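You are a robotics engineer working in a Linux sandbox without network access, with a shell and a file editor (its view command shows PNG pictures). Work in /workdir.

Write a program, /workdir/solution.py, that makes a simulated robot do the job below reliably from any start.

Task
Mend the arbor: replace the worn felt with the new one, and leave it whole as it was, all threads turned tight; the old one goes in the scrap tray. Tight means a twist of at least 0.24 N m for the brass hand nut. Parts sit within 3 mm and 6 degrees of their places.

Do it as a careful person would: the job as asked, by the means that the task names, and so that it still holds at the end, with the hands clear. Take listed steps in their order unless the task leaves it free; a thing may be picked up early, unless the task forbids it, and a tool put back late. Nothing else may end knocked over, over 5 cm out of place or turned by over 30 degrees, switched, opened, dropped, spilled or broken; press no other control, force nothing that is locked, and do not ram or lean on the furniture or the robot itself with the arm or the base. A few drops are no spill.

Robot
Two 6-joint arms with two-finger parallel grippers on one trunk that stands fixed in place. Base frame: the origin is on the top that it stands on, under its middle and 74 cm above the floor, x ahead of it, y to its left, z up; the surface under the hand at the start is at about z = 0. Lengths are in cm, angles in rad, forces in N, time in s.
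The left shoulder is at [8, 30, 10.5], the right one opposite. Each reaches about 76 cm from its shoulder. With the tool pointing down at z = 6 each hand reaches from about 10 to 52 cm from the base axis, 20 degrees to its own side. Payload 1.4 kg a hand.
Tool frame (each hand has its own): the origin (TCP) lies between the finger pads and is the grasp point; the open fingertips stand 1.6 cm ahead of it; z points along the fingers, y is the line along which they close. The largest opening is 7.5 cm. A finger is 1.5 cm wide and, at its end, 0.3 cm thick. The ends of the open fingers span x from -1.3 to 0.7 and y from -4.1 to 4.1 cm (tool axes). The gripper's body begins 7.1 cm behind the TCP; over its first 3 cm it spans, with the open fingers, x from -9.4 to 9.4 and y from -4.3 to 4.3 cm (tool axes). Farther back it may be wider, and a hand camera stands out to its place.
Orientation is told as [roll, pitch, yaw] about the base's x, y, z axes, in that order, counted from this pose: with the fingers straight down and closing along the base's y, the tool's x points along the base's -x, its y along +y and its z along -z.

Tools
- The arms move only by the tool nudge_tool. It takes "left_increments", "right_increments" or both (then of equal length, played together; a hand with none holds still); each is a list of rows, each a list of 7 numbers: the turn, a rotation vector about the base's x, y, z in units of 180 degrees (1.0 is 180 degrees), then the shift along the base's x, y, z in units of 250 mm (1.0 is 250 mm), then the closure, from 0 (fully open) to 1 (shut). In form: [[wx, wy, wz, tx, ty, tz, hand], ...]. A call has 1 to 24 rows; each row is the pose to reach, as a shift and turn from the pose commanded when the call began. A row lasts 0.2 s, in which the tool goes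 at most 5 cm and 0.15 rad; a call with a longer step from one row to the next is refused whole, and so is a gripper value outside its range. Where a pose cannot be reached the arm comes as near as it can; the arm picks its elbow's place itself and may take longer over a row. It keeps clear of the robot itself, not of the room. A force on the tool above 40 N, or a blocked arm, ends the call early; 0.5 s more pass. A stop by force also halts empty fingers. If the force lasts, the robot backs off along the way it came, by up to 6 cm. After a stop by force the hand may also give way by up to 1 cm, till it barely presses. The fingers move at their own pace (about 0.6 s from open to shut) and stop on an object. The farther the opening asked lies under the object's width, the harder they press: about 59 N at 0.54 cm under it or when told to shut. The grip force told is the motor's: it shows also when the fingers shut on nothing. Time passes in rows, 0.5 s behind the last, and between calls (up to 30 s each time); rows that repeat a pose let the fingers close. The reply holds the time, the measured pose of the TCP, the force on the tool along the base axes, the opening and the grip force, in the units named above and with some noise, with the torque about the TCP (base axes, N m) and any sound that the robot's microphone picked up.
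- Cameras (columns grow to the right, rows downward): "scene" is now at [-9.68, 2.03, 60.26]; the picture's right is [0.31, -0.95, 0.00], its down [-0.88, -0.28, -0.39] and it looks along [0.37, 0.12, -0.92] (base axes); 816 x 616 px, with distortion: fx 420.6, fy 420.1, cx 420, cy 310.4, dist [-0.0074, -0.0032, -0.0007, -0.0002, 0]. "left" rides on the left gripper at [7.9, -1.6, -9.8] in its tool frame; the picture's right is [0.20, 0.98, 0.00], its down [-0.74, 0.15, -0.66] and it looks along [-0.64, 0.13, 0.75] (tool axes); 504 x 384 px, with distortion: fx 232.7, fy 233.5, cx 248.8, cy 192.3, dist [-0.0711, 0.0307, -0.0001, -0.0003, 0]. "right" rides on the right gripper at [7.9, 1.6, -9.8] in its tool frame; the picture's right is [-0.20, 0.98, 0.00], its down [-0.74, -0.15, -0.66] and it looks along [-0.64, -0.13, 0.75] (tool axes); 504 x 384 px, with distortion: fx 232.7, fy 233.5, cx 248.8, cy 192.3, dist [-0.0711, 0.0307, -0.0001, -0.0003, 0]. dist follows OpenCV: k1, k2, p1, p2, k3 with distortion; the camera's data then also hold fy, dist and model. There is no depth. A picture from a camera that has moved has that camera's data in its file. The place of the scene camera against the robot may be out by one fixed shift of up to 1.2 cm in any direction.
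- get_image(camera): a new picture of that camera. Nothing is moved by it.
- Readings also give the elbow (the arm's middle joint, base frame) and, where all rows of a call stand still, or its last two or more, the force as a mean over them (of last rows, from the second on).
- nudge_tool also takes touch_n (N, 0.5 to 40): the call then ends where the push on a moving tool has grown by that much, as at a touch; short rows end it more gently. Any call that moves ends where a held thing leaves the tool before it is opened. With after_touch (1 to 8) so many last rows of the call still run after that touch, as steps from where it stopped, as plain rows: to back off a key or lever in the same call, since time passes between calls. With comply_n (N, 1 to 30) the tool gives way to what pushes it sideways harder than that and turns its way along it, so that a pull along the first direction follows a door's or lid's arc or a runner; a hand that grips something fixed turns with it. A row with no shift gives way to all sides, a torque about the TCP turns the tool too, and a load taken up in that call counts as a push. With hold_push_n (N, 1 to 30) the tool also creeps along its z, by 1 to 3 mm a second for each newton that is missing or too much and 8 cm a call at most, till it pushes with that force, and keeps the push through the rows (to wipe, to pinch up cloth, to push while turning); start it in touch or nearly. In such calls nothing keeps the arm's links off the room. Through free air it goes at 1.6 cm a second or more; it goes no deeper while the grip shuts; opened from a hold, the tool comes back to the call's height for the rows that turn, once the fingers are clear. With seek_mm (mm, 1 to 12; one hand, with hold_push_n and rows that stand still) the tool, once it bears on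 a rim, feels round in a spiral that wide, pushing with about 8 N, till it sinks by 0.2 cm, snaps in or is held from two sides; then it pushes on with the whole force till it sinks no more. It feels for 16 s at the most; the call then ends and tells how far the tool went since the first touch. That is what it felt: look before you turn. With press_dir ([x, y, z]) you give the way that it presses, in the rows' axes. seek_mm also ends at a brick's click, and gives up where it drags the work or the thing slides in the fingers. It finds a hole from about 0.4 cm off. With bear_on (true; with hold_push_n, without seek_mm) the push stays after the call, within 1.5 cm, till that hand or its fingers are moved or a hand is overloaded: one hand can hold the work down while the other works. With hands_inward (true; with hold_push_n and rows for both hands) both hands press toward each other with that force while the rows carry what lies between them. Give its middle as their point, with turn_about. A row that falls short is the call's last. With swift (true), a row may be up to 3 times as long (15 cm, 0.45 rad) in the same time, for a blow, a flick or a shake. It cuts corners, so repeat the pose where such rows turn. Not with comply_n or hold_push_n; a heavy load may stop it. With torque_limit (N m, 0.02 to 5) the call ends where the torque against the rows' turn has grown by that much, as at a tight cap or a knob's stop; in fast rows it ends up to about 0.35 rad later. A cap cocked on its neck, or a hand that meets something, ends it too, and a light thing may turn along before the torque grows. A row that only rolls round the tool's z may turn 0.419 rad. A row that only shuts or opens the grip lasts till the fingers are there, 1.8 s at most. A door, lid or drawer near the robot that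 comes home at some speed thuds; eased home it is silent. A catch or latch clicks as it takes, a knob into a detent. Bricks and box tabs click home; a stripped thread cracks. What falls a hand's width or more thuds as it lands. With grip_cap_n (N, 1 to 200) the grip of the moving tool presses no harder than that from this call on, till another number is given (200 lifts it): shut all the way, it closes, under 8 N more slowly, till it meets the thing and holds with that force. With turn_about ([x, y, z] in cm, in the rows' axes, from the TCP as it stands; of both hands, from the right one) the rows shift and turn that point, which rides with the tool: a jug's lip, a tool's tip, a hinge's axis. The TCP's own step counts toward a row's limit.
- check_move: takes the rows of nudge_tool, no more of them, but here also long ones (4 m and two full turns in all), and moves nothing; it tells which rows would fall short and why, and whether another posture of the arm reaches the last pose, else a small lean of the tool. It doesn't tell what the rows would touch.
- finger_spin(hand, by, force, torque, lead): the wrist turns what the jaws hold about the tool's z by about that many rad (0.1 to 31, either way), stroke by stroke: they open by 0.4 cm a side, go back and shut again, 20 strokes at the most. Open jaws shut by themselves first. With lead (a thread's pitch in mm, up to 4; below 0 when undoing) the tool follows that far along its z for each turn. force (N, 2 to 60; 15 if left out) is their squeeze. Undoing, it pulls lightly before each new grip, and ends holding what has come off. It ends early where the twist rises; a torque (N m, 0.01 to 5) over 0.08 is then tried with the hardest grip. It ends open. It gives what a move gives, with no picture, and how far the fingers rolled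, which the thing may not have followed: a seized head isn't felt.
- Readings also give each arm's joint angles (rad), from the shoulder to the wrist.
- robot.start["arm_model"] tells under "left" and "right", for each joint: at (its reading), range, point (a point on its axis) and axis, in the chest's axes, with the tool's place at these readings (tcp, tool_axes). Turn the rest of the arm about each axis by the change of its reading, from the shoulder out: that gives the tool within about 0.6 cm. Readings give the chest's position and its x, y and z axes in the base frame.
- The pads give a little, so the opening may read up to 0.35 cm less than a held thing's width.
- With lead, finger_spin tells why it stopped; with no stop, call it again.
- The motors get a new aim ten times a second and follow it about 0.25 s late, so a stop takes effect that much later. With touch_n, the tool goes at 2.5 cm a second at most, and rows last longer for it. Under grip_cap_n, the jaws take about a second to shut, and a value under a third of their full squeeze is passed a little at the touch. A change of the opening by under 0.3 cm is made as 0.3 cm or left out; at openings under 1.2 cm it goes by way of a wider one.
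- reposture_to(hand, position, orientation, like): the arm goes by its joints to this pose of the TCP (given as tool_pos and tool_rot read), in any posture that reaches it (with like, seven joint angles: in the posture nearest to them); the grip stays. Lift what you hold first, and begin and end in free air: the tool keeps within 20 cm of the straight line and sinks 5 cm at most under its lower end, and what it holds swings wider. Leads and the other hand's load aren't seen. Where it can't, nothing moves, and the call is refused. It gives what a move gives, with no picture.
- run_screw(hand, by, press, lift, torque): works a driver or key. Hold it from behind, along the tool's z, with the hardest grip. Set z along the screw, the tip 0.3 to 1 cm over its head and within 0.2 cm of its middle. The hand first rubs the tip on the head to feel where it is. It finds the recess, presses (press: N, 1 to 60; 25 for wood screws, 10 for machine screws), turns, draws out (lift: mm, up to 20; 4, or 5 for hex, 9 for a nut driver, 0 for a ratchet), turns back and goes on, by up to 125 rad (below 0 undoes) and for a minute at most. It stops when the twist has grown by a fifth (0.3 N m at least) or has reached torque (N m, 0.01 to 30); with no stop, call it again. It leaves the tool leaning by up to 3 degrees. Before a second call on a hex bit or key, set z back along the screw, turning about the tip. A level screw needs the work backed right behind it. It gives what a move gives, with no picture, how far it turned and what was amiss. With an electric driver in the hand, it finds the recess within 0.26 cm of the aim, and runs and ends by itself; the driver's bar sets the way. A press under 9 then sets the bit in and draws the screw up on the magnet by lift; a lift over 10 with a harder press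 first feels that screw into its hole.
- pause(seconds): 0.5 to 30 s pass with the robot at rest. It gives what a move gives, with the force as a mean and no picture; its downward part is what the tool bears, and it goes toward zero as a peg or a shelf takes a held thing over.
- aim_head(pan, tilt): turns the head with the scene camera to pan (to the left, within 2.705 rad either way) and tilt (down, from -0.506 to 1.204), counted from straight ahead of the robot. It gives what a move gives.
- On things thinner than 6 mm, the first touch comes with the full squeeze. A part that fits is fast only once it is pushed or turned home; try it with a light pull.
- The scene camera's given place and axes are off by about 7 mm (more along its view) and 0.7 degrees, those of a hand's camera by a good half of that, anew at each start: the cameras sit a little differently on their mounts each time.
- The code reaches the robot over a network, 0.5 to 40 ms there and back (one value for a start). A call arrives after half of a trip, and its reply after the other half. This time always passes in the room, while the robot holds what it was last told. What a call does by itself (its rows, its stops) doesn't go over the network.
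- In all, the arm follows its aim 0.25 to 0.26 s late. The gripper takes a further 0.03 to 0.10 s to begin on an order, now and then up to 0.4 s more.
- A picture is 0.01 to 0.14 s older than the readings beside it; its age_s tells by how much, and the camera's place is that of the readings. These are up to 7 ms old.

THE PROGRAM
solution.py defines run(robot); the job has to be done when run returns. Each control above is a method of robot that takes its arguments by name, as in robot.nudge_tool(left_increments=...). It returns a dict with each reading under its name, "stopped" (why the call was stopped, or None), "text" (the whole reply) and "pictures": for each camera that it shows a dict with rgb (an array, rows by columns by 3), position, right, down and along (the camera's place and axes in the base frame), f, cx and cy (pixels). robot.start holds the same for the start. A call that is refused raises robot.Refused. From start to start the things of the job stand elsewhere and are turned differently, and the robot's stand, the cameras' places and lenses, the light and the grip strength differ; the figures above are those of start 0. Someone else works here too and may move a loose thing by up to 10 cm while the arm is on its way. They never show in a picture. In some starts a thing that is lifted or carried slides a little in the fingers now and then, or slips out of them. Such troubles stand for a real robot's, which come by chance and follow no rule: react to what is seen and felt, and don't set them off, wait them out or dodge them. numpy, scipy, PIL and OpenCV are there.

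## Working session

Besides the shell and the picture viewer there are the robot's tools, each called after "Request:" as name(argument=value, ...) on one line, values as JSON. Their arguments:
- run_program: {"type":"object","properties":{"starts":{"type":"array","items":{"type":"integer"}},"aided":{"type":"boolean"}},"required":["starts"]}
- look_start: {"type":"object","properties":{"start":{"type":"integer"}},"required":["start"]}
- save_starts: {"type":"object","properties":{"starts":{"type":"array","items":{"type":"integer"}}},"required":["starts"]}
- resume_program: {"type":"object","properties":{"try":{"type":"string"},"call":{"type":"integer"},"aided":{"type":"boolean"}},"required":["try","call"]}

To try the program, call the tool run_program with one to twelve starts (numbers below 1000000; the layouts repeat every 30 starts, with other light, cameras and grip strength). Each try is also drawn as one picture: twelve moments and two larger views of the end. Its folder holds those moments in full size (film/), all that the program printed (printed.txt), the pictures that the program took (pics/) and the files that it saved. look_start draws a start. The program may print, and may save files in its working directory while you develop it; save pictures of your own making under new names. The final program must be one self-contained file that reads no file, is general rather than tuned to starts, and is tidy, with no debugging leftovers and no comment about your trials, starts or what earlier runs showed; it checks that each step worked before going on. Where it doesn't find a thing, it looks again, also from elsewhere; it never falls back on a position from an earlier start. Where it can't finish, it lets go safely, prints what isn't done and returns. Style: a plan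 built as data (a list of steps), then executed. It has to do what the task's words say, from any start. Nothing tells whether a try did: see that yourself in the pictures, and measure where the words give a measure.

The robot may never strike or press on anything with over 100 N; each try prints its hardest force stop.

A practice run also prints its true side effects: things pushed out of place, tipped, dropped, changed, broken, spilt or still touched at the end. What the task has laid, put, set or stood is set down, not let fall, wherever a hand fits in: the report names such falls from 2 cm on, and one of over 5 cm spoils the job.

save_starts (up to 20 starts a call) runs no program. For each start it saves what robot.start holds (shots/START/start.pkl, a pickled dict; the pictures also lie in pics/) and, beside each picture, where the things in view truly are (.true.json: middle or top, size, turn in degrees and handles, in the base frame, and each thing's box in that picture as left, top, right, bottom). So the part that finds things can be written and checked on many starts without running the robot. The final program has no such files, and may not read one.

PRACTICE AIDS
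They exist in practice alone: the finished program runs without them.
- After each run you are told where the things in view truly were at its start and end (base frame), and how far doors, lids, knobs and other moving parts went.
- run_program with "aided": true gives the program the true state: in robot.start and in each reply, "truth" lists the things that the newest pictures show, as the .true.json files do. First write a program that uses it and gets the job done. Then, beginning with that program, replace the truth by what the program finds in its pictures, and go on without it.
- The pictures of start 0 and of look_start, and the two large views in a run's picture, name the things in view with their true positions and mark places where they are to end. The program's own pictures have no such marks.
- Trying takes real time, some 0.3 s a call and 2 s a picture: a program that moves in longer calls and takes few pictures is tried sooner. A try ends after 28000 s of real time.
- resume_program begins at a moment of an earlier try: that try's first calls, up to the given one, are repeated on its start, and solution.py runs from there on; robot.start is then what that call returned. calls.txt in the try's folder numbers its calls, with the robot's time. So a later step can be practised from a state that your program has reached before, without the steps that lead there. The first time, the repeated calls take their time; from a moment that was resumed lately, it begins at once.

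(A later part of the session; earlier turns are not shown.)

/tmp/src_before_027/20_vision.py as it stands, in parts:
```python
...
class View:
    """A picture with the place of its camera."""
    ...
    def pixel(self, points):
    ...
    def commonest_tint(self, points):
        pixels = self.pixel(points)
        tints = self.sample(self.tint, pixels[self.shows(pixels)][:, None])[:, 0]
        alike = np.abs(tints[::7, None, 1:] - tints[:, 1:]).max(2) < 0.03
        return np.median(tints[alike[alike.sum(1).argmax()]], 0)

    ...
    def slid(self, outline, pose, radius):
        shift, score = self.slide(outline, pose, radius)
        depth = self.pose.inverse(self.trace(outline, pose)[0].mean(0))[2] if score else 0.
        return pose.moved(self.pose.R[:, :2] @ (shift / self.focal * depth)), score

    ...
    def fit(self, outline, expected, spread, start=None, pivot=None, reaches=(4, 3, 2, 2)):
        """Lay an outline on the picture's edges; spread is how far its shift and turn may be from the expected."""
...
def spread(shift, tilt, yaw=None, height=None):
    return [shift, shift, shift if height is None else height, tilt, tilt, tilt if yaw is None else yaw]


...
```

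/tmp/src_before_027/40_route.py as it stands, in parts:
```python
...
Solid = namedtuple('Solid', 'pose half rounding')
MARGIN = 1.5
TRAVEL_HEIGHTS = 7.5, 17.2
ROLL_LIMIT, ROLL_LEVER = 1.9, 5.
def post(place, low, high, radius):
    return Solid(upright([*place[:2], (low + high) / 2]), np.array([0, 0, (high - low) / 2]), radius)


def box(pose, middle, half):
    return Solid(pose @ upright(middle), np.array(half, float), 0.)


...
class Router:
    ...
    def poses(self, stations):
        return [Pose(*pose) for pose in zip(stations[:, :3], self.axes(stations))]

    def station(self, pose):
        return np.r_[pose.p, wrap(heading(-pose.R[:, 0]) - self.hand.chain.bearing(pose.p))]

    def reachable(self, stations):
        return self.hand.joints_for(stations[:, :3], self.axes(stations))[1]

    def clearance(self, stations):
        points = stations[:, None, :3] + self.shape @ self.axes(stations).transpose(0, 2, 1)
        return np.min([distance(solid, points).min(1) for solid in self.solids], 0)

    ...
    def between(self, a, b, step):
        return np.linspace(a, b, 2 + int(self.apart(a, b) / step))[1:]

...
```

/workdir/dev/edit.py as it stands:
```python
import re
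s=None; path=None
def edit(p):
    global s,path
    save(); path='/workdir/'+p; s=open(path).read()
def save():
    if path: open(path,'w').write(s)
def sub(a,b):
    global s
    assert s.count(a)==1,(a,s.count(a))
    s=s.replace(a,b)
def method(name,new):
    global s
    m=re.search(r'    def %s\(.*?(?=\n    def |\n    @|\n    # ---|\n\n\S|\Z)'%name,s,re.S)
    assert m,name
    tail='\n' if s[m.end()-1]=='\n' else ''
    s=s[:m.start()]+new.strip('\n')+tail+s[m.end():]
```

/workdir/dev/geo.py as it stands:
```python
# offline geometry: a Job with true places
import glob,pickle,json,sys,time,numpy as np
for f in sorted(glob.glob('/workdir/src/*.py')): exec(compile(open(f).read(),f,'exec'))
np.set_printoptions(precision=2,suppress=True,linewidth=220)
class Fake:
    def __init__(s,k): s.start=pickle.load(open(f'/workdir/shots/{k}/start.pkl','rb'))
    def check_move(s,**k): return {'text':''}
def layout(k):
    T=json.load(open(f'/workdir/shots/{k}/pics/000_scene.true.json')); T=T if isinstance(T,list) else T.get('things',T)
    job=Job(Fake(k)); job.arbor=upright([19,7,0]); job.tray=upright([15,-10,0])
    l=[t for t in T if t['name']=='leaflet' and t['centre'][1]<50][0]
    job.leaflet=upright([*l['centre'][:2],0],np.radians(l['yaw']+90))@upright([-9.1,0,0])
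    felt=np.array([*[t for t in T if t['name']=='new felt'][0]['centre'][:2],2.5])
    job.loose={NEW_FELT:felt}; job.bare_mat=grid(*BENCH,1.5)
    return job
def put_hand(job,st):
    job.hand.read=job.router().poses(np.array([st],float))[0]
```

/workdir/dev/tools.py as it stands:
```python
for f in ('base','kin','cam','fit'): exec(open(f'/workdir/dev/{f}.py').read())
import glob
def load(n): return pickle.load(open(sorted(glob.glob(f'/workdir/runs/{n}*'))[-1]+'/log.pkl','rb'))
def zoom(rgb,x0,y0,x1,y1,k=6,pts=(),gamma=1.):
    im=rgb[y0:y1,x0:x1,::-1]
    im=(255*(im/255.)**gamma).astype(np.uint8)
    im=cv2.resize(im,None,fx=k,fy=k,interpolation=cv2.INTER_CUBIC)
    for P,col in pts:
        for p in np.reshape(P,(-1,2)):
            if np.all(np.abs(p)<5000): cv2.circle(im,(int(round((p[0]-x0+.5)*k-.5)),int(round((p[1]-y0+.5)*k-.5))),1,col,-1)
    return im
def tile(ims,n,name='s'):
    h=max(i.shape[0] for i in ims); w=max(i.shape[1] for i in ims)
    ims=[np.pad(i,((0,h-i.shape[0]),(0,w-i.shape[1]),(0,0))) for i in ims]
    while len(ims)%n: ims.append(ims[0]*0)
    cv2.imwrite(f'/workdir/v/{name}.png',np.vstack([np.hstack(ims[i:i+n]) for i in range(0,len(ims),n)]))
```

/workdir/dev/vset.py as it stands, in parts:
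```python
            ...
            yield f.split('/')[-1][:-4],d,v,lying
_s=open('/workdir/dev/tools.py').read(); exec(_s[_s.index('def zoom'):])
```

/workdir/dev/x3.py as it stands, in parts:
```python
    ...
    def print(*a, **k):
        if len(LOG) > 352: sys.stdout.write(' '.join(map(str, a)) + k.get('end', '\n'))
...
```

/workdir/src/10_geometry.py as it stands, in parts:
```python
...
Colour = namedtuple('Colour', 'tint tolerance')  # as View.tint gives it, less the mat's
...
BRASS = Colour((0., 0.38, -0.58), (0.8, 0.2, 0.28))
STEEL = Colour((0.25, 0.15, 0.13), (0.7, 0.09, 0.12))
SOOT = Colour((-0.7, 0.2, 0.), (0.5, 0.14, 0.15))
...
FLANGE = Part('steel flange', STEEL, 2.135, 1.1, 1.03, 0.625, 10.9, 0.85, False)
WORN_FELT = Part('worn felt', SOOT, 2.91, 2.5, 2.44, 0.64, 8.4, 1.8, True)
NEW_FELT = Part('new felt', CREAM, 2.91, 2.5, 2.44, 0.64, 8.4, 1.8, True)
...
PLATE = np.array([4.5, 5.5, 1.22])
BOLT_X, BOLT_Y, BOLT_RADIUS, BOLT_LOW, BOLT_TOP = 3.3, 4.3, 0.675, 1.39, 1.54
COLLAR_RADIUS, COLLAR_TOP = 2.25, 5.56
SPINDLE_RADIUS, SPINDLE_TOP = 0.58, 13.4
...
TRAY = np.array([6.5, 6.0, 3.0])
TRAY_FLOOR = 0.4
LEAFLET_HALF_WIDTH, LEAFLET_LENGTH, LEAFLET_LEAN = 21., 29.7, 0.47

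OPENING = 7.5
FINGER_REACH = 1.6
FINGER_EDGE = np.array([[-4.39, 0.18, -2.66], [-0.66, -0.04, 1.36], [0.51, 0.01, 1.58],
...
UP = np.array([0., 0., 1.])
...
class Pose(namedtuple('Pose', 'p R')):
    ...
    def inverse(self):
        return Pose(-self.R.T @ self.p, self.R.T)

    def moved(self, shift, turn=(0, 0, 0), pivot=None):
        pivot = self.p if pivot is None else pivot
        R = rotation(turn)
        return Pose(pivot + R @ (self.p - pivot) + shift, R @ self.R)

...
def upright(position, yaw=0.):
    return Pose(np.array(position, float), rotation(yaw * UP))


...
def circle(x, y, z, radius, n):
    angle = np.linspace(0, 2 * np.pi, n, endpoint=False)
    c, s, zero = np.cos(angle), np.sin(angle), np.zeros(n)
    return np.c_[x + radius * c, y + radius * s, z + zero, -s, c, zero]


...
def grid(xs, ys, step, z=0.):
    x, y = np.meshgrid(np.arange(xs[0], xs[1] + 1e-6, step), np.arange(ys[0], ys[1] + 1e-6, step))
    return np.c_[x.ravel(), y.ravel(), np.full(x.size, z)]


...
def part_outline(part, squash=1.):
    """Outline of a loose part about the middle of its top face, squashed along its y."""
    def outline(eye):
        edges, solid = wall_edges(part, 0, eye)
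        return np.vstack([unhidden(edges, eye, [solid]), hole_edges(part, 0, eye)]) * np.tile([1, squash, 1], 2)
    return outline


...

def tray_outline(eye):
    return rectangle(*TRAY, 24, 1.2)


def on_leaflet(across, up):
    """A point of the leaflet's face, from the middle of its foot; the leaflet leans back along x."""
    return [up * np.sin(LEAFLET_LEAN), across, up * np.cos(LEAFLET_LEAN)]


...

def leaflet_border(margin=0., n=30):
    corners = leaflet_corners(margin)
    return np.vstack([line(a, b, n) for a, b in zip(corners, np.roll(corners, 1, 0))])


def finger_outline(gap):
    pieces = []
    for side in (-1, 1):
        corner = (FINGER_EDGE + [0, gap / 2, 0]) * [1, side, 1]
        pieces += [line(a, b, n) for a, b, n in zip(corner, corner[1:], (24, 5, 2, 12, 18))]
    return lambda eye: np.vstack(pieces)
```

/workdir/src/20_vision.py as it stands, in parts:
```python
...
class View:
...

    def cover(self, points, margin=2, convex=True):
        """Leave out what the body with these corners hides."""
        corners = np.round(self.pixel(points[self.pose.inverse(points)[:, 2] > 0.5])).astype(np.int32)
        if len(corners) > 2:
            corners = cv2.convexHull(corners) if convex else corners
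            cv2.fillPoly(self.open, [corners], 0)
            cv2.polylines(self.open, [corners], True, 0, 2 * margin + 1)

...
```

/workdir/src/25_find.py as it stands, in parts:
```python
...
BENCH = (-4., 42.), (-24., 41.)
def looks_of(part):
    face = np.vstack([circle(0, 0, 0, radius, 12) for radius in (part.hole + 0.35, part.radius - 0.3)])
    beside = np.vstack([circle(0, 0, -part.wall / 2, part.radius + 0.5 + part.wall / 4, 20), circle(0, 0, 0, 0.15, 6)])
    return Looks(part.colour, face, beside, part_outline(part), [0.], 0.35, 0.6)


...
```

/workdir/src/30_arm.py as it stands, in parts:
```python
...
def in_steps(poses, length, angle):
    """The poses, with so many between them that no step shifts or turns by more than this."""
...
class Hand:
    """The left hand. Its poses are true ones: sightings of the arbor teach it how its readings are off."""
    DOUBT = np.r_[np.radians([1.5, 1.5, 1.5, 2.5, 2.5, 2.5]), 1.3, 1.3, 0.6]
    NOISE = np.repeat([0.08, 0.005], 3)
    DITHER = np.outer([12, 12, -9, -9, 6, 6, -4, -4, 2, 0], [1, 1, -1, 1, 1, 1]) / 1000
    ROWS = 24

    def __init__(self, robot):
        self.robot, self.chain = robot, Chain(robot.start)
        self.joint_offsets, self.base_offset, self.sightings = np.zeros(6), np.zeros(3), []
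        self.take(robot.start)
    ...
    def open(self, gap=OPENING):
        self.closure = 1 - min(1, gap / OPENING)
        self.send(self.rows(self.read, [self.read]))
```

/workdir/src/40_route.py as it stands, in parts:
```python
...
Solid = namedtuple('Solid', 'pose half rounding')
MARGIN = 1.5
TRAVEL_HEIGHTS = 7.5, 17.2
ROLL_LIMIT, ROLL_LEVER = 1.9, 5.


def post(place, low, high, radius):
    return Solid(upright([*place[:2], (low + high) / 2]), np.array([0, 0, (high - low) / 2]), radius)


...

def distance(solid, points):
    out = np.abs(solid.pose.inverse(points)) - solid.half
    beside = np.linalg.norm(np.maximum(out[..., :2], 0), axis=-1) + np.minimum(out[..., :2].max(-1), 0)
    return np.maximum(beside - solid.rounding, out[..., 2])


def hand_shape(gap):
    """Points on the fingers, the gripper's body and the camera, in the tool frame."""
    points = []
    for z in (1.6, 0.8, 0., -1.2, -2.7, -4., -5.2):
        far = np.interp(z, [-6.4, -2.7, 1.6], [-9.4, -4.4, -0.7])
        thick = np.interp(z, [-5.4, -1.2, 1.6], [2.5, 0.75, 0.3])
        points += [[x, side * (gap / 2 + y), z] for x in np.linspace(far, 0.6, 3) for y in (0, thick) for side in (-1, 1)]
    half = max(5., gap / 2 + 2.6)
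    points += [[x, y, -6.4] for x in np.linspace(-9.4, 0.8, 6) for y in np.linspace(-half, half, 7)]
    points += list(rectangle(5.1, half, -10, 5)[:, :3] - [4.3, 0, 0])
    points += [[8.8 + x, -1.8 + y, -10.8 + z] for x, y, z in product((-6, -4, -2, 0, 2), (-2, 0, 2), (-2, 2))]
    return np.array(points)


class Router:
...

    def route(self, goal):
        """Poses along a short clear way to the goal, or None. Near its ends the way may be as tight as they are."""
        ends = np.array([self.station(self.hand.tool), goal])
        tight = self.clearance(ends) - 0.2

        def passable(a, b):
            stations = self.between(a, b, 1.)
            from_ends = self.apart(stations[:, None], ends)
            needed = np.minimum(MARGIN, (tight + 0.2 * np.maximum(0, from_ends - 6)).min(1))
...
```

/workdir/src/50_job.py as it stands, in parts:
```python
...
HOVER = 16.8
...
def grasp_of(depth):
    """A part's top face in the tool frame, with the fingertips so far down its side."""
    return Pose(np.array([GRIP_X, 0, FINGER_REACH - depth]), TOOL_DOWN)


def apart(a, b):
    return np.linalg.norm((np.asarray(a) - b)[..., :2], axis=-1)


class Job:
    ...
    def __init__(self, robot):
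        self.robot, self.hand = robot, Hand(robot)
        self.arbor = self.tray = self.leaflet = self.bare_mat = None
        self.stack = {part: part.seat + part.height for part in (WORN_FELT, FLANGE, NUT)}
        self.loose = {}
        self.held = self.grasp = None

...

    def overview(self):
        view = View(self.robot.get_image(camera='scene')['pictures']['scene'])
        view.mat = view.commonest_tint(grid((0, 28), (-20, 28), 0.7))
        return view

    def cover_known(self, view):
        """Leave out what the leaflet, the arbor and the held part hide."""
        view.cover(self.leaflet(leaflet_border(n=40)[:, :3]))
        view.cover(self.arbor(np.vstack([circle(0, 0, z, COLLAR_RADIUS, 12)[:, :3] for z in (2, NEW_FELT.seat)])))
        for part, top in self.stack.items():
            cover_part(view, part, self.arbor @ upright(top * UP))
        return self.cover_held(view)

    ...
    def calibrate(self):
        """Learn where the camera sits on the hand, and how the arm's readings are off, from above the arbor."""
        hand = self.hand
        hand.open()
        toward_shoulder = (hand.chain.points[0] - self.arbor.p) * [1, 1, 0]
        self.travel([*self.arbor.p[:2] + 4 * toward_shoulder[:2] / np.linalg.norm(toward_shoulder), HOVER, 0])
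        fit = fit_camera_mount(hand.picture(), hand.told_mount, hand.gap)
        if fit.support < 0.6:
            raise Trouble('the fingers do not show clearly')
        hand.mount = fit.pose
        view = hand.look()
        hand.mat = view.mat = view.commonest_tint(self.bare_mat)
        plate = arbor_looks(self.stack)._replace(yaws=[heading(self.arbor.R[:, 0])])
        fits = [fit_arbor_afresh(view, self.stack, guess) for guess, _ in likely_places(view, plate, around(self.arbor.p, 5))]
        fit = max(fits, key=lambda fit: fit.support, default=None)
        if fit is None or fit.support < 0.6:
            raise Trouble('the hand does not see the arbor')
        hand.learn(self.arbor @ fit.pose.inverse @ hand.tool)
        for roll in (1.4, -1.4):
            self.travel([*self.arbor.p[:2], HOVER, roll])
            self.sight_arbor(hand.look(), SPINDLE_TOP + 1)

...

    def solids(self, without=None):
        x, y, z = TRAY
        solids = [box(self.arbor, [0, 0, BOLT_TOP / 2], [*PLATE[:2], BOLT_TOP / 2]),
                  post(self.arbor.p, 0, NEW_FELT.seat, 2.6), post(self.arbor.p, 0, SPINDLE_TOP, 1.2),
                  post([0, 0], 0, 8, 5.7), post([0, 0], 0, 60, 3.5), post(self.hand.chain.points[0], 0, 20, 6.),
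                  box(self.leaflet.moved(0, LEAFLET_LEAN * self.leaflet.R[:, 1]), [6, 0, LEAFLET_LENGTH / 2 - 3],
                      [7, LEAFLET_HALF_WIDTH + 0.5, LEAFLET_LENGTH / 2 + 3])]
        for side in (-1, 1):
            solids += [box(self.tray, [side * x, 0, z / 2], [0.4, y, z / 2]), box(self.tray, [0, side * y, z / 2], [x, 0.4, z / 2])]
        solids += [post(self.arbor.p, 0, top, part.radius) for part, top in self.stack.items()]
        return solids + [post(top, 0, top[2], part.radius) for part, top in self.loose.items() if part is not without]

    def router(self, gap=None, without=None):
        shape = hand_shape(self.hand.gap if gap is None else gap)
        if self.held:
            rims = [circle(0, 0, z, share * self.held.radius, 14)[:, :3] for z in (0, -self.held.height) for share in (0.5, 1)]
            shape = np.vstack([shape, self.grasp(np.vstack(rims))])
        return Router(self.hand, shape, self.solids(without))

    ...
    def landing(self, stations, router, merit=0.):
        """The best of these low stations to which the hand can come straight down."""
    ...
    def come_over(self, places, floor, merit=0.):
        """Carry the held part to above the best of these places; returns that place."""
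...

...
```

View /workdir/v/a.png

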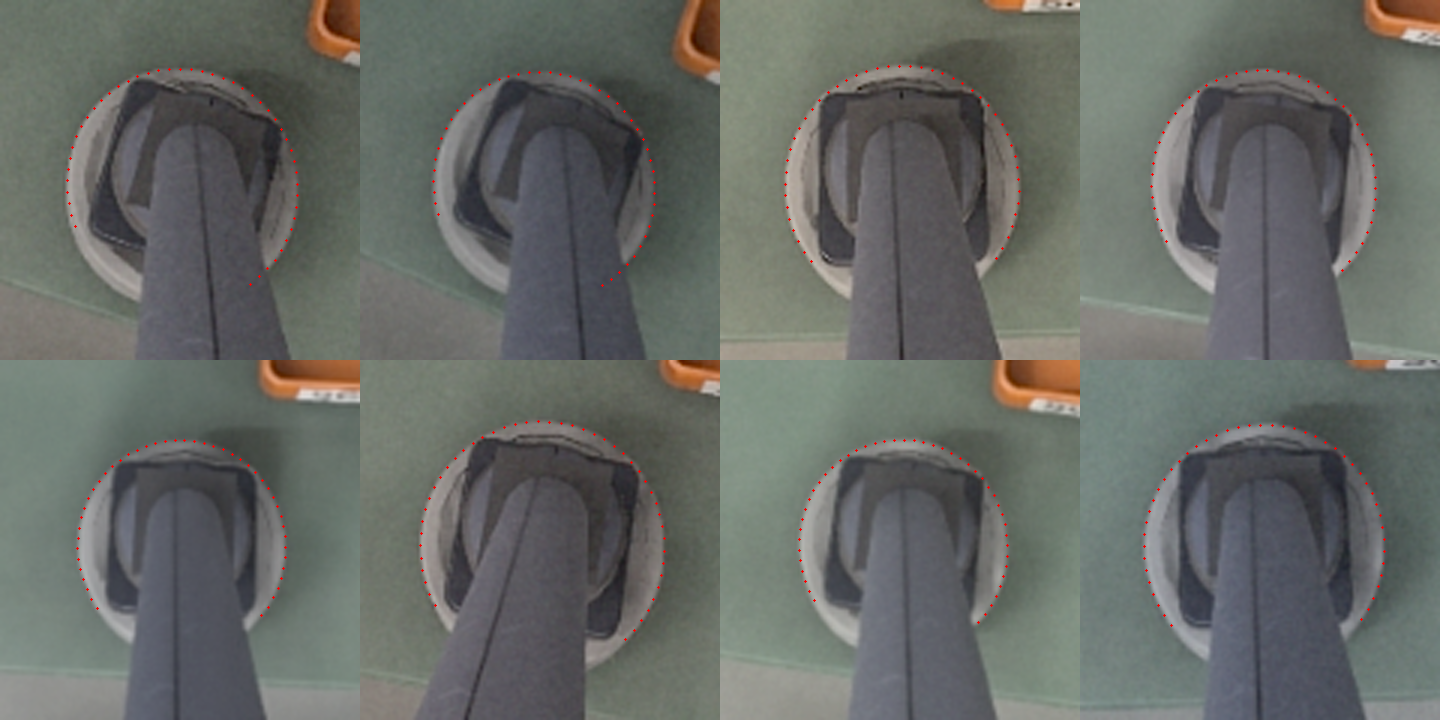

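```bash
cd /workdir; cp -r src /tmp/src_036; cat > /tmp/ed.py <<'E'
exec(open('/workdir/dev/edit.py').read())
edit('src/10_geometry.py')
sub("STEEL = Colour((0.25, 0.15, 0.13), (0.7, 0.09, 0.12))","STEEL = Colour((0.25, 0.17, 0.125), (1., 0.09, 0.09))")
sub("""
OPENING = 7.5""","""MAST = (4., 5.), (6., 5.), (10.3, 3.7), (60., 2.2)  # heights and radii of the head's mast
SHOULDER = 20., 6.

OPENING = 7.5""")
sub("""def tray_outline(eye):""","""def mast_outline(eye):
    rim = circle(0, 0, *MAST[0], 64)
    return rim[rim[:, 0] > -3.5]


def tray_outline(eye):""")
sub("""def finger_outline(gap):""","""def leaflet_face():
    return np.array([on_leaflet(*point[:2]) for point in grid((-LEAFLET_HALF_WIDTH, LEAFLET_HALF_WIDTH), (0, LEAFLET_LENGTH), 0.7)])


def finger_outline(gap):""")
sub("def leaflet_border(margin=0., n=30):","def leaflet_border(margin=0., n=30):")

edit('src/20_vision.py')
sub("""    def cover(self, points, margin=2, convex=True):""","""    def in_field(self, points):
        local = self.pose.inverse(points)
        return points[np.abs(local[:, :2]).max(1) < 2 * local[:, 2]]

    def cover(self, points, margin=2, convex=True):""")

edit('src/25_find.py')
sub("part_outline(part), [0.], 0.35, 0.6)","part_outline(part), [0.], 0.35, 0.42 if part is FLANGE else 0.6)")

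edit('src/30_arm.py')
sub("1.3, 1.3, 0.6]","0.4, 0.4, 0.4]")

edit('src/40_route.py')
sub("MARGIN = 1.5\n","MARGIN, WIDE_BERTH = 1.2, 4.5\n")
sub("product((-6, -4, -2, 0, 2), (-2, 0, 2), (-2, 2))","product((-6, -4, -2, 0, 1.8), (-1.8, 0, 1.8), (-1.8, 1.8))")
i=s.index("    def route(self, goal):")
s=s[:i]+'''    def waypoints(self, ends, count):
        low, high = TRAVEL_HEIGHTS
        corners = [*ends[:, :2].min(0) - 9, low, -ROLL_LIMIT], [*ends[:, :2].max(0) + 9, high, ROLL_LIMIT]
        above = [[*end[:2], z, end[3]] for end in ends for z in np.linspace(low, high, 7)]
        beside = [np.r_[point[:3], end[3]] for end in ends for radius in (3, 6) for point in circle(*end[:3], radius, 10)]
        stations = np.vstack([above, beside, np.linspace(*ends, 8)[1:-1], np.random.default_rng(0).uniform(*corners, (count, 4))])
        return stations[self.reachable(stations) & (self.clearance(stations) > 0)]

    def route(self, goal):
        """Poses along a short and roomy way to the goal, or None. Near its ends the way may be as tight as they are."""
        ends = np.array([self.station(self.hand.tool), goal])
        tight = self.clearance(ends) - 0.2

        def crowding(stations):
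            room, from_ends = self.clearance(stations), self.apart(stations[:, None], ends)
            needed = np.minimum(MARGIN, (tight + 0.1 * np.maximum(0, from_ends - 6)).min(1))
            return np.where(room < needed, np.inf, 1 + 8 * np.maximum(0, 1 - room / WIDE_BERTH) ** 2)

        def toll(a, b):
            stations = self.between(a, b, 1.)
            weight = crowding(stations).mean()
            if weight < np.inf and np.all(self.reachable(stations) | (self.apart(stations, ends[0]) < 3)):
                return (self.apart(a, b) + 0.01) * weight
            return np.inf

        for count in (400, 2000):
            nodes = np.vstack([ends, self.waypoints(ends, count)])
            lengths, weights = self.apart(nodes[:, None], nodes), crowding(nodes)
            way = cheapest_way((lengths + 0.01) * (weights[:, None] + weights) / 2, 1 + 0.03 * lengths ** 2, lambda a, b: toll(*nodes[[a, b]]))
            if way:
                way = straightened(list(nodes[way]), toll)
                return self.poses(np.vstack([self.between(a, b, 3.) for a, b in zip(way, way[1:])]))
        return None


def cheapest_way(guessed, surcharge, toll):
    """The nodes of the cheapest way from node 0 to node 1; a leg's toll is asked only once a way would take it."""
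    cost, known = guessed + surcharge, set()
    for _ in range(200):
        before = dijkstra(cost, indices=1, return_predecessors=True)[1]
        if before[0] < 0:
            break
        way = [0]
        while way[-1] != 1:
            way.append(before[way[-1]])
        legs = set(zip(way, way[1:])) - known
        if not legs:
            return way
        for a, b in legs:
            cost[a, b] = cost[b, a] = toll(a, b) + surcharge[a, b]
        known |= legs
    return None


def straightened(way, toll):
    """The way without the corners that can be cut at no cost."""
    kept = way[:1]
    for corner, after in zip(way[1:], way[2:]):
        if toll(kept[-1], after) > 1.02 * (toll(kept[-1], corner) + toll(corner, after)):
            kept.append(corner)
    return kept + way[-1:]
'''

edit('src/50_job.py')
sub("""        self.stack = {part: part.seat""","""        self.scene_shift = None
        self.stack = {part: part.seat""")
method('overview','''
    def overview(self):
        """A view from the head. The foot of its mast, which is the base frame's origin, shows how the camera's place is off."""
        view = View(self.robot.get_image(camera='scene')['pictures']['scene'])
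        origin = upright([0, 0, 0])
        foot = view.fit(mast_outline, origin, spread(1.5, 0.002, height=0.5), view.slid(mast_outline, origin, 22)[0])
        if foot.support > 0.55:
            self.scene_shift = foot.pose.p * [-1, -1, 0]
        view.pose = view.pose.moved(self.scene_shift)
        view.mat = view.commonest_tint(grid((0, 28), (-20, 28), 0.7))
        return view
''')
sub("self.scene_shift = None","self.scene_shift = np.zeros(3)")
sub("view.cover(self.leaflet(leaflet_border(n=40)[:, :3]))","view.cover(view.in_field(self.leaflet(leaflet_face())))")
method('solids','''
    def solids(self, without=None):
        x, y, z = TRAY
        solids = [box(self.arbor, [0, 0, BOLT_TOP / 2], [*PLATE[:2], BOLT_TOP / 2]), post(self.hand.chain.points[0], *SHOULDER),
                  box(self.leaflet.moved(0, LEAFLET_LEAN * self.leaflet.R[:, 1]), [6, 0, LEAFLET_LENGTH / 2 - 3],
                      [7, LEAFLET_HALF_WIDTH + 0.5, LEAFLET_LENGTH / 2 + 3]), BEYOND_BENCH]
        for side in (-1, 1):
            solids += [box(self.tray, [side * x, 0, z / 2], [0.4, y, z / 2]), box(self.tray, [0, side * y, z / 2], [x, 0.4, z / 2])]
        solids += [post([0, 0], *step) for step in MAST[1:]]
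        solids += [post(self.arbor.p, *step) for step in ((3, 2.6), (NEW_FELT.seat, COLLAR_RADIUS), (SPINDLE_TOP, 1.))]
        solids += [post(self.arbor.p, top, part.radius) for part, top in self.stack.items()]
        return solids + [post(top, top[2], part.radius) for part, top in self.loose.items() if part is not without]
''')
sub("""        hand = self.hand
        hand.open()
        rolls = np.linspace(-ROLL_LIMIT, ROLL_LIMIT, 21)""","""        hand = self.hand
        hand.open(2 * part.radius + 1.7)
        rolls = np.linspace(-ROLL_LIMIT, ROLL_LIMIT, 39)""")
edit('src/40_route.py')
sub("""def post(place, low, high, radius):
    return Solid(upright([*place[:2], (low + high) / 2]), np.array([0, 0, (high - low) / 2]), radius)
""","""def post(place, height, radius):
    return Solid(upright([*place[:2], 0]), np.array([0, 0, height]), radius)
""")
sub("""def distance(solid, points):""","""BEYOND_BENCH = box(upright([0, BENCH[1][1] + 5, 0]), [20, 20, 0], [40, 20, 30])


def distance(solid, points):""")
sub("ROLL_LIMIT, ROLL_LEVER = 1.9, 5.","ROLL_LIMIT, ROLL_LEVER = 1.93, 5.")
save()
E
python3 /tmp/ed.py; cat > /tmp/g.py <<'E'
exec(open('/workdir/dev/geo.py').read())
def go(job,goal,name):
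    t=time.time(); R=job.router(); way=R.route(np.array(goal,float))
    if not way: return f'{name}:FAIL({time.time()-t:.0f}s)'
    st=np.array([R.station(p) for p in in_steps([job.hand.tool]+way,.7,.1)]); room=R.clearance(st); put_hand(job,goal)
    return '%s:%.1f/%.1f/%.1f L%d %.0fs'%(name,room[0],room.min(),room[-1],R.apart(st[1:],st[:-1]).sum(),time.time()-t)
for k in map(int,sys.argv[1:]):
    job=layout(k); out=[]; hand=job.hand
    out.append(go(job,[17,10.5,HOVER,0],'cal')); out.append(go(job,[19,7,HOVER,1.4],'+')); out.append(go(job,[19,7,HOVER,-1.4],'-'))
    job.stack={}; put_hand(job,[19,7,HOVER,0]); job.held,job.grasp,hand.gap=WORN_FELT,grasp_of(1.8),5.8
    job.travel=lambda st: out.append(go(job,st,'tray')); job.come_over([job.tray.p],TRAY_FLOOR)
    job.held=None; hand.gap=7.5; part=NEW_FELT
    rolls=np.linspace(-ROLL_LIMIT,ROLL_LIMIT,39); depths=np.array([1.8,.8])
    st=np.array([[*job.loose[part]+(FINGER_REACH-d)*UP,r] for d in depths for r in rolls])
    above,low=job.landing(st,job.router(without=part),np.repeat(depths,39)); out.append('low %.1f r%.1f z%.1f'%(job.router(without=part).clearance(low[None])[0],low[3],low[2]))
    out.append(go(job,above,'felt')); job.loose={}; job.held,job.grasp,hand.gap=part,grasp_of(1.8),5.8
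    out.append(go(job,[19,7,HOVER+.3,0],'back'))
    print(k,*out,flush=True)
E
(python3 /tmp/g.py $(seq 0 2 29) > /tmp/g0 2>&1 & python3 /tmp/g.py $(seq 1 2 29) > /tmp/g1 2>&1; wait); sort -n /tmp/g0 /tmp/g1
```

```text
0 cal:4.9/2.7/2.7 L37 0s +:2.7/1.7/1.9 L8 0s -:1.9/1.9/1.9 L14 0s tray:1.1/1.1/2.6 L20 0s low 2.7 r0.9 z2.3 felt:2.9/2.7/3.3 L44 2s back:4.1/1.4/1.4 L21 1s
1 cal:2.8/2.7/2.7 L36 0s +:2.7/1.7/1.9 L8 1s -:1.9/1.9/1.9 L14 0s tray:1.1/1.1/2.6 L20 0s low 2.4 r0.8 z2.3 felt:2.9/2.4/2.4 L45 1s back:2.8/1.4/1.4 L23 1s
2 cal:4.6/2.7/2.7 L26 0s +:2.7/1.7/1.9 L8 0s -:1.9/1.9/1.9 L14 0s tray:1.1/1.1/2.6 L20 0s low 2.6 r0.6 z2.3 felt:2.9/2.9/3.4 L34 0s back:3.9/1.4/1.4 L19 1s
3 cal:5.7/2.7/2.7 L25 0s +:2.7/1.7/1.9 L8 0s -:1.9/1.9/1.9 L14 0s tray:1.1/1.1/2.6 L20 0s low 0.6 r-1.9 z2.3 felt:FAIL(10s) back:2.6/1.4/1.4 L20 0s
4 cal:0.7/0.7/2.8 L39 0s +:2.8/1.7/1.9 L8 0s -:1.9/1.9/1.9 L14 0s tray:1.1/1.1/2.6 L20 0s low 3.4 r0.6 z2.3 felt:2.9/2.9/3.4 L41 0s back:3.4/1.4/1.4 L21 1s
5 cal:0.1/0.1/2.7 L26 0s +:2.7/1.7/1.9 L8 0s -:1.9/1.9/1.9 L14 0s tray:1.1/1.1/2.6 L20 0s low 2.9 r0.8 z2.3 felt:2.9/2.9/3.4 L49 0s back:5.3/1.3/1.4 L25 1s
6 cal:2.4/2.4/2.7 L26 0s +:2.7/1.7/1.9 L8 0s -:1.9/1.9/1.9 L14 0s tray:1.1/1.1/2.6 L20 0s low 2.7 r-1.0 z2.3 felt:2.9/2.9/3.4 L43 0s back:5.8/1.4/1.4 L24 1s
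7 cal:2.7/2.7/2.7 L26 0s +:2.7/1.7/1.9 L8 0s -:1.9/1.9/1.9 L14 0s tray:1.1/1.1/2.6 L20 0s low 2.2 r0.9 z2.3 felt:2.9/2.9/3.4 L20 0s back:3.4/1.4/1.4 L18 1s
8 cal:2.1/2.1/2.7 L32 0s +:2.7/1.7/1.9 L8 0s -:1.9/1.9/1.9 L14 0s tray:1.1/1.1/2.6 L20 0s low 2.2 r-1.9 z2.3 felt:2.9/2.9/3.4 L38 2s back:3.7/1.4/1.4 L25 1s
9 cal:-0.3/-0.3/2.7 L26 0s +:2.7/1.7/1.9 L8 0s -:1.9/1.9/1.9 L14 0s tray:1.1/1.1/2.6 L20 0s low 2.6 r-0.7 z2.3 felt:2.9/2.9/3.4 L44 1s back:4.2/1.4/1.4 L21 1s
10 cal:1.2/1.2/2.7 L40 1s +:2.7/1.7/1.9 L8 0s -:1.9/1.9/1.9 L14 0s tray:1.1/1.1/2.6 L20 0s low 2.7 r0.5 z2.3 felt:2.9/2.7/2.7 L50 0s back:2.7/1.3/1.4 L26 0s
11 cal:1.1/1.1/2.7 L26 0s +:2.7/1.7/1.9 L8 0s -:1.9/1.9/1.9 L14 0s tray:1.1/1.1/2.6 L20 0s low 2.5 r1.6 z2.3 felt:2.9/2.9/3.1 L39 1s back:3.1/1.4/1.4 L20 1s
12 cal:5.7/2.7/2.7 L26 0s +:2.7/1.7/1.9 L8 0s -:1.9/1.9/1.9 L14 0s tray:1.1/1.1/2.6 L20 0s low 2.7 r0.8 z2.3 felt:2.9/2.9/3.0 L17 0s back:2.7/1.4/1.4 L17 1s
13 cal:1.8/1.8/2.7 L26 0s +:2.7/1.7/1.9 L8 0s -:1.9/1.9/1.9 L14 0s tray:1.1/1.1/2.6 L20 0s low 0.8 r-1.2 z2.3 felt:2.9/1.6/2.4 L23 1s back:2.4/1.4/1.4 L19 1s
14 cal:-4.1/-4.1/2.7 L49 0s +:2.7/1.7/1.9 L8 0s -:1.9/1.9/1.9 L14 0s tray:1.1/1.1/2.6 L20 0s low 2.7 r-1.4 z2.3 felt:2.9/2.7/3.0 L38 2s back:3.6/1.4/1.4 L22 1s
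15 cal:5.2/2.7/2.7 L26 0s +:2.7/1.7/1.9 L8 0s -:1.9/1.9/1.9 L14 0s tray:1.1/1.1/2.6 L20 0s low 2.9 r0.0 z2.3 felt:2.9/2.9/2.9 L42 0s back:2.9/1.4/1.4 L22 1s
16 cal:-0.4/-0.4/2.7 L25 0s +:2.7/1.7/1.9 L8 0s -:1.9/1.9/1.9 L14 0s tray:1.1/1.1/2.6 L20 0s low 2.7 r0.5 z2.3 felt:2.9/2.7/2.7 L40 0s back:2.7/1.4/1.4 L21 1s
17 cal:2.1/2.1/2.7 L42 0s +:2.7/1.7/1.9 L8 0s -:1.9/1.9/1.9 L14 0s tray:1.1/1.1/2.6 L20 0s low 3.2 r0.5 z2.3 felt:FAIL(7s) back:2.6/1.4/1.4 L20 0s
18 cal:-0.3/-0.3/2.7 L25 0s +:2.7/1.7/1.9 L8 0s -:1.9/1.9/1.9 L14 0s tray:1.1/1.1/2.6 L20 0s low 2.5 r0.8 z2.3 felt:2.9/2.9/3.4 L42 1s back:4.1/1.4/1.4 L20 1s
19 cal:2.3/2.3/2.7 L42 1s +:2.7/1.7/1.9 L8 0s -:1.9/1.9/1.9 L14 0s tray:1.1/1.1/2.6 L22 0s low 0.8 r1.9 z2.3 felt:2.9/1.9/1.9 L38 1s back:2.4/1.4/1.4 L24 0s
20 cal:0.7/0.7/2.7 L26 0s +:2.7/1.7/1.9 L8 0s -:1.9/1.9/1.9 L14 0s tray:1.1/1.1/2.6 L20 0s low 1.1 r-1.0 z2.3 felt:FAIL(9s) back:2.6/1.4/1.4 L20 1s
21 cal:-2.5/-2.5/2.7 L43 0s +:2.7/1.7/1.9 L8 0s -:1.9/1.9/1.9 L14 0s tray:1.1/1.1/2.6 L20 0s low 0.7 r-0.9 z2.3 felt:FAIL(9s) back:2.6/1.4/1.4 L20 1s
22 cal:4.7/2.7/2.7 L26 0s +:2.7/1.7/1.9 L8 0s -:1.9/1.9/1.9 L14 0s tray:1.1/1.1/2.6 L20 0s low 2.7 r-0.9 z2.3 felt:FAIL(9s) back:2.6/1.4/1.4 L20 1s
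23 cal:-1.0/-1.0/2.7 L33 0s +:2.7/1.7/1.9 L8 0s -:1.9/1.9/1.9 L14 0s tray:1.1/1.1/2.6 L20 0s low 2.7 r0.5 z2.3 felt:2.9/2.7/2.7 L41 0s back:2.7/1.4/1.4 L21 1s
24 cal:3.1/2.7/2.7 L36 0s +:2.7/1.7/1.9 L8 0s -:1.9/1.9/1.9 L14 0s tray:1.1/1.1/2.6 L20 0s low 2.5 r-1.9 z2.3 felt:2.9/2.9/3.4 L41 0s back:3.9/1.4/1.4 L23 1s
25 cal:2.9/2.7/2.7 L39 0s +:2.7/1.7/1.9 L8 0s -:1.9/1.9/1.9 L14 0s tray:1.1/1.1/2.6 L22 0s low 1.9 r0.7 z2.3 felt:2.9/1.9/1.9 L45 1s back:1.9/1.4/1.4 L24 1s
26 cal:0.8/0.8/2.7 L26 0s +:2.7/1.7/1.9 L8 0s -:1.9/1.9/1.9 L14 0s tray:1.1/1.1/2.6 L20 0s low 3.5 r0.7 z2.3 felt:2.9/2.9/3.4 L44 0s back:3.5/1.4/1.4 L22 1s
27 cal:3.6/2.7/2.7 L26 0s +:2.7/1.7/1.9 L8 0s -:1.9/1.9/1.9 L14 0s tray:1.1/1.1/2.6 L20 0s low 2.6 r-1.9 z2.3 felt:FAIL(10s) back:2.6/1.4/1.4 L20 1s
28 cal:-0.6/-0.6/2.7 L45 1s +:2.7/1.7/1.9 L8 0s -:1.9/1.9/1.9 L14 0s tray:1.1/1.1/2.6 L20 0s low 2.7 r1.8 z2.3 felt:2.9/2.7/2.7 L40 1s back:3.5/1.3/1.4 L21 1s
29 cal:1.1/1.1/2.7 L26 0s +:2.7/1.7/1.9 L8 0s -:1.9/1.9/1.9 L14 0s tray:1.1/1.1/2.6 L20 0s low 2.1 r-1.9 z2.3 felt:FAIL(9s) back:2.6/1.4/1.4 L20 0s
```

```bash
cd /workdir; cat > /tmp/h.py <<'E'
exec(open('/workdir/dev/geo.py').read())
_s=open('/workdir/dev/tools.py').read(); exec(_s[_s.index('def zoom'):])
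ims=[]
for k,cam in ((14,'left'),(21,'left'),(17,'right'),(0,'right'),(25,'right'),(28,'left')):
    job=layout(k); v=View(job.robot.start['pictures'][cam]); Lf=job.leaflet
    P=[(v.pixel(v.in_field(Lf(leaflet_border(n=60)[:,:3]))),(0,0,255))]
    P.append((v.pixel(v.in_field(Lf(grid((0,20),(-21,21),(2))))),(0,255,0)))
    ims.append(zoom(v.rgb,0,0,504,384,1,P,.7))
tile(ims,3,'a')
T=json.load(open('/workdir/shots/14/pics/000_scene.true.json'))['things']; print([t for t in T if t['name']=='leaflet'])
E
python3 /tmp/h.py
```

```text
[{'name': 'leaflet', 'centre': [37.5, 4.6, 13.3], 'size': [42.0, 19.3, 26.5], 'yaw': -78.0, 'tilt': 0, 'foot_top_z': [0.0, 26.5], 'box': [335, -8, 691, 235]}, {'name': 'leaflet', 'centre': [41.9, 68.0, 13.3], 'size': [42.0, 19.3, 26.5], 'yaw': -90.0, 'tilt': 0, 'foot_top_z': [0.0, 26.5], 'box': [-4, -10, 282, 140]}]
```

View /workdir/v/a.png

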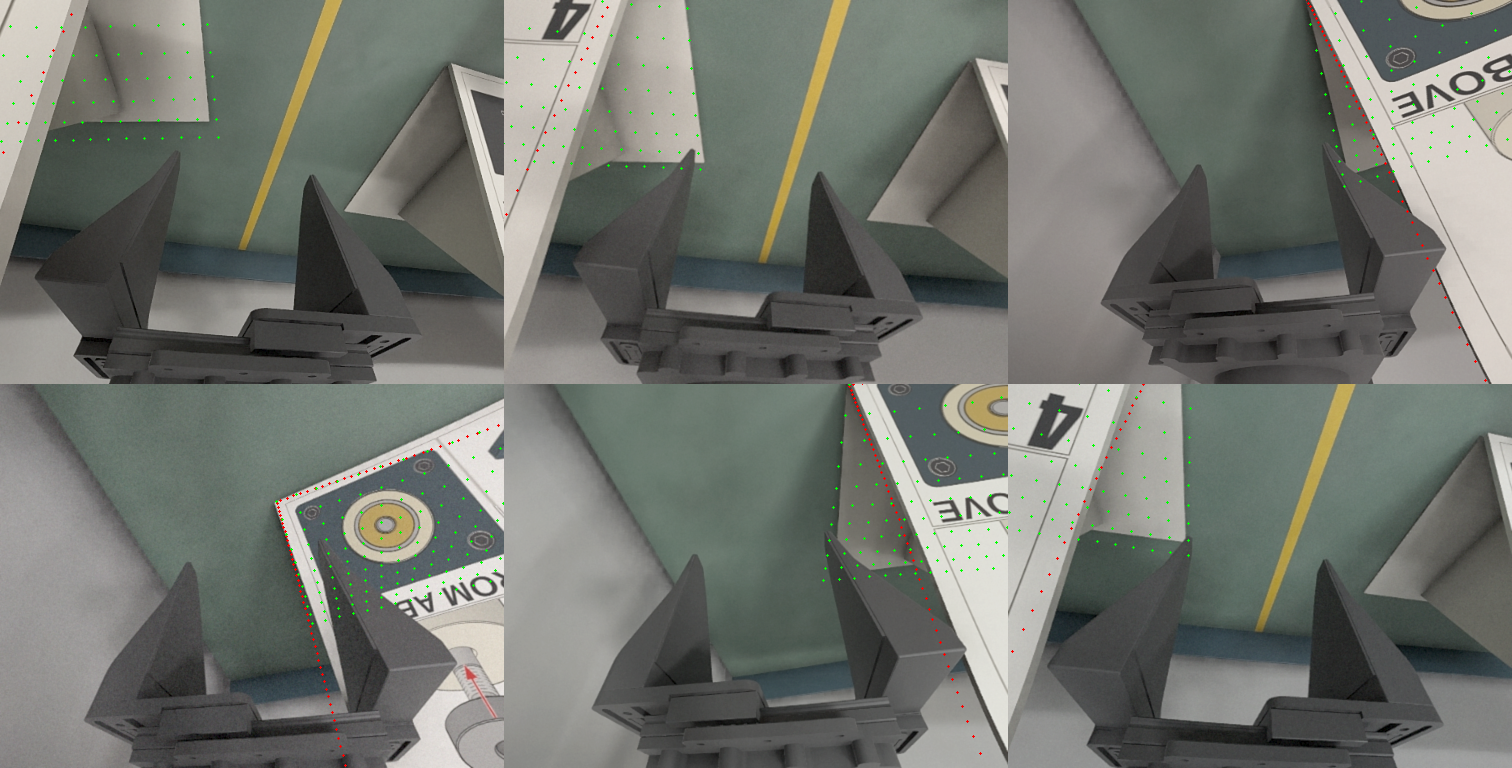

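```bash
cd /workdir; sed -i 's/-9.1,0,0/-9.65,0,0/' dev/geo.py; cat > /tmp/ed.py <<'E'
exec(open('/workdir/dev/edit.py').read())
edit('src/40_route.py')
sub("""            way = cheapest_way((lengths + 0.01) * (weights[:, None] + weights) / 2, 1 + 0.03 * lengths ** 2, lambda a, b: toll(*nodes[[a, b]]))
""","""            cost = (1 + lengths + 0.05 * lengths ** 2) * (weights[:, None] + weights)
            way = cheapest_way(np.where(lengths < 15, cost, np.inf), lambda a, b: toll(*nodes[[a, b]]) < np.inf)
""")
i=s.index("def cheapest_way"); j=s.index("def straightened")
s=s[:i]+'''def cheapest_way(cost, is_clear):
    """The nodes of the cheapest way from node 0 to node 1; a leg is checked only once a way would take it."""
    checked = set()
    for _ in range(200):
        before = dijkstra(cost, indices=1, return_predecessors=True)[1]
        if before[0] < 0:
            break
        way = [0]
        while way[-1] != 1:
            way.append(before[way[-1]])
        legs = set(zip(way, way[1:]))
        blocked = [leg for leg in legs - checked if not is_clear(*leg)]
        if not blocked:
            return way
        checked |= legs
        for a, b in blocked:
            cost[a, b] = cost[b, a] = np.inf
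    return None


'''+s[j:]
edit('src/50_job.py')
sub("""        x, y, z = TRAY
        solids = [box(self.arbor, [0, 0, BOLT_TOP / 2], [*PLATE[:2], BOLT_TOP / 2]), post(self.hand.chain.points[0], *SHOULDER),
                  box(self.leaflet.moved(0, LEAFLET_LEAN * self.leaflet.R[:, 1]), [6, 0, LEAFLET_LENGTH / 2 - 3],
                      [7, LEAFLET_HALF_WIDTH + 0.5, LEAFLET_LENGTH / 2 + 3]), BEYOND_BENCH]
""","""        x, y, z = TRAY
        board = self.leaflet.moved(0, LEAFLET_LEAN * self.leaflet.R[:, 1])
        solids = [box(self.arbor, [0, 0, BOLT_TOP / 2], [*PLATE[:2], BOLT_TOP / 2]), post(self.hand.chain.points[0], *SHOULDER),
                  box(board, [0.3, 0, 0], [1.1, LEAFLET_HALF_WIDTH + 0.3, LEAFLET_LENGTH]),
                  box(board, [8, 0, 0], [8, LEAFLET_STRUT_HALF_WIDTH, LEAFLET_LENGTH]), BEYOND_BENCH]
""")
edit('src/10_geometry.py')
sub("LEAFLET_HALF_WIDTH, LEAFLET_LENGTH, LEAFLET_LEAN = 21., 29.7, 0.47","LEAFLET_HALF_WIDTH, LEAFLET_STRUT_HALF_WIDTH, LEAFLET_LENGTH, LEAFLET_LEAN = 21., 15., 29.7, 0.47")
save()
E
python3 /tmp/ed.py; (python3 /tmp/g.py $(seq 0 2 29) > /tmp/g0 2>&1 & python3 /tmp/g.py $(seq 1 2 29) > /tmp/g1 2>&1; wait); sort -n /tmp/g0 /tmp/g1 | sed 's/+:.*tray/tray/'
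```

```text
0 cal:7.1/2.7/2.7 L36 0s tray:1.1/1.1/2.6 L23 0s low 2.8 r0.9 z2.3 felt:2.9/2.4/3.3 L43 0s back:4.1/1.4/1.4 L20 0s
1 cal:3.7/2.7/2.7 L36 0s tray:1.1/1.1/2.6 L23 0s low 2.4 r0.8 z2.3 felt:2.9/2.3/2.4 L42 0s back:2.8/1.2/1.4 L22 0s
2 cal:4.3/2.7/2.7 L25 0s tray:1.1/1.1/2.6 L23 0s low 2.6 r0.6 z2.3 felt:2.9/2.9/3.4 L37 0s back:3.9/1.4/1.4 L19 0s
3 cal:5.4/2.7/2.7 L24 0s tray:1.1/1.1/2.6 L23 0s low 0.6 r-1.9 z2.3 felt:2.9/1.8/3.2 L29 0s back:3.6/1.2/1.4 L23 0s
4 cal:0.9/0.9/2.8 L39 0s tray:1.1/1.1/2.6 L23 0s low 3.4 r0.6 z2.3 felt:2.9/2.9/3.4 L41 0s back:3.4/1.3/1.4 L22 0s
5 cal:-0.1/-0.1/2.7 L27 0s tray:1.1/1.1/2.6 L23 0s low 2.9 r0.8 z2.3 felt:2.9/2.9/3.4 L50 0s back:5.3/1.2/1.4 L27 0s
6 cal:2.2/2.2/2.7 L26 0s tray:1.1/1.1/2.6 L23 0s low 2.9 r-1.1 z2.3 felt:2.9/2.9/3.4 L43 0s back:5.9/1.2/1.4 L24 0s
7 cal:2.4/2.4/2.7 L26 0s tray:1.1/1.1/2.6 L23 0s low 1.9 r0.9 z2.3 felt:2.9/2.9/3.4 L19 0s back:3.4/1.4/1.4 L20 0s
8 cal:2.1/2.1/2.7 L32 0s tray:1.1/1.1/2.6 L23 0s low 2.2 r-1.9 z2.3 felt:2.9/1.8/3.4 L31 0s back:3.7/1.2/1.4 L25 0s
9 cal:-0.6/-0.6/2.7 L26 0s tray:1.1/1.1/2.6 L23 0s low 2.4 r-0.7 z2.3 felt:2.9/2.9/3.4 L43 0s back:4.2/1.4/1.4 L24 0s
10 cal:1.5/1.5/2.7 L40 0s tray:1.1/1.1/2.6 L23 0s low 2.7 r0.5 z2.3 felt:2.9/2.7/2.7 L50 0s back:2.7/1.2/1.4 L31 0s
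11 cal:1.0/1.0/2.7 L28 0s tray:1.1/1.1/2.6 L23 0s low 2.5 r1.6 z2.3 felt:2.9/2.9/3.1 L38 0s back:3.1/1.2/1.4 L22 0s
12 cal:5.4/2.7/2.7 L25 0s tray:1.1/1.1/2.6 L23 0s low 2.4 r0.8 z2.3 felt:2.9/2.9/3.0 L18 0s back:2.7/1.4/1.4 L18 0s
13 cal:1.5/1.5/2.7 L25 0s tray:1.1/1.1/2.6 L23 0s low 0.8 r-1.2 z2.3 felt:2.9/1.6/2.4 L23 0s back:2.4/1.3/1.4 L22 0s
14 cal:0.1/0.1/2.7 L48 0s tray:1.1/1.1/2.6 L23 0s low 2.7 r-1.4 z2.3 felt:2.9/1.2/3.0 L34 0s back:3.6/1.3/1.4 L23 0s
15 cal:4.9/2.7/2.7 L26 0s tray:1.1/1.1/2.6 L23 0s low 2.9 r0.0 z2.3 felt:2.9/2.9/2.9 L42 0s back:2.9/1.4/1.4 L22 0s
16 cal:-0.4/-0.4/2.7 L25 0s tray:1.1/1.1/2.6 L23 0s low 2.7 r0.5 z2.3 felt:2.9/2.7/2.7 L41 0s back:2.7/1.4/1.4 L23 0s
17 cal:4.8/1.4/2.7 L37 0s tray:1.1/1.1/2.6 L23 0s low 3.2 r0.5 z2.3 felt:2.9/1.8/3.2 L55 0s back:3.2/1.2/1.4 L31 0s
18 cal:-0.6/-0.6/2.7 L25 0s tray:1.1/1.1/2.6 L23 0s low 2.5 r0.8 z2.3 felt:2.9/2.5/3.4 L39 0s back:4.1/1.3/1.4 L23 0s
19 cal:4.4/1.2/2.7 L45 0s tray:1.1/1.1/2.6 L23 0s low 0.8 r1.9 z2.3 felt:2.9/1.9/1.9 L37 0s back:2.4/1.4/1.4 L27 0s
20 cal:0.5/0.5/2.7 L25 0s tray:1.1/1.1/2.6 L23 0s low 1.1 r-1.0 z2.3 felt:2.9/1.3/2.6 L34 1s back:2.6/1.3/1.4 L22 0s
21 cal:0.3/0.3/2.7 L45 0s tray:1.1/1.1/2.6 L23 0s low 0.7 r-0.9 z2.3 felt:2.9/1.2/2.2 L29 0s back:2.1/1.4/1.4 L24 0s
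22 cal:4.4/2.7/2.7 L25 0s tray:1.1/1.1/2.6 L23 0s low 2.7 r-0.9 z2.3 felt:2.9/1.6/3.0 L43 0s back:3.0/1.4/1.4 L29 0s
23 cal:-0.9/-0.9/2.7 L33 0s tray:1.1/1.1/2.6 L23 0s low 2.7 r0.5 z2.3 felt:2.9/2.7/2.7 L41 0s back:2.7/1.4/1.4 L20 0s
24 cal:3.3/2.7/2.7 L35 0s tray:1.1/1.1/2.6 L23 0s low 2.2 r-1.9 z2.3 felt:2.9/2.9/3.4 L41 0s back:3.9/1.4/1.4 L24 0s
25 cal:3.2/2.7/2.7 L39 0s tray:1.1/1.1/2.6 L23 0s low 1.9 r0.7 z2.3 felt:2.9/1.5/1.9 L44 0s back:1.9/1.2/1.4 L24 0s
26 cal:0.5/0.5/2.7 L25 0s tray:1.1/1.1/2.6 L23 0s low 3.5 r0.7 z2.3 felt:2.9/2.9/3.4 L43 0s back:3.5/1.4/1.4 L23 0s
27 cal:3.4/2.7/2.7 L26 0s tray:1.1/1.1/2.6 L23 0s low 2.6 r-1.9 z2.3 felt:2.9/1.3/3.4 L33 0s back:3.5/1.4/1.4 L24 0s
28 cal:-0.3/-0.3/2.7 L43 0s tray:1.1/1.1/2.6 L23 0s low 2.7 r1.8 z2.3 felt:2.9/2.6/2.7 L39 0s back:3.5/1.2/1.4 L23 0s
29 cal:0.8/0.8/2.7 L26 0s tray:1.1/1.1/2.6 L23 0s low 2.1 r-1.9 z2.3 felt:2.9/1.2/3.1 L33 0s back:3.1/1.4/1.4 L24 0s
```

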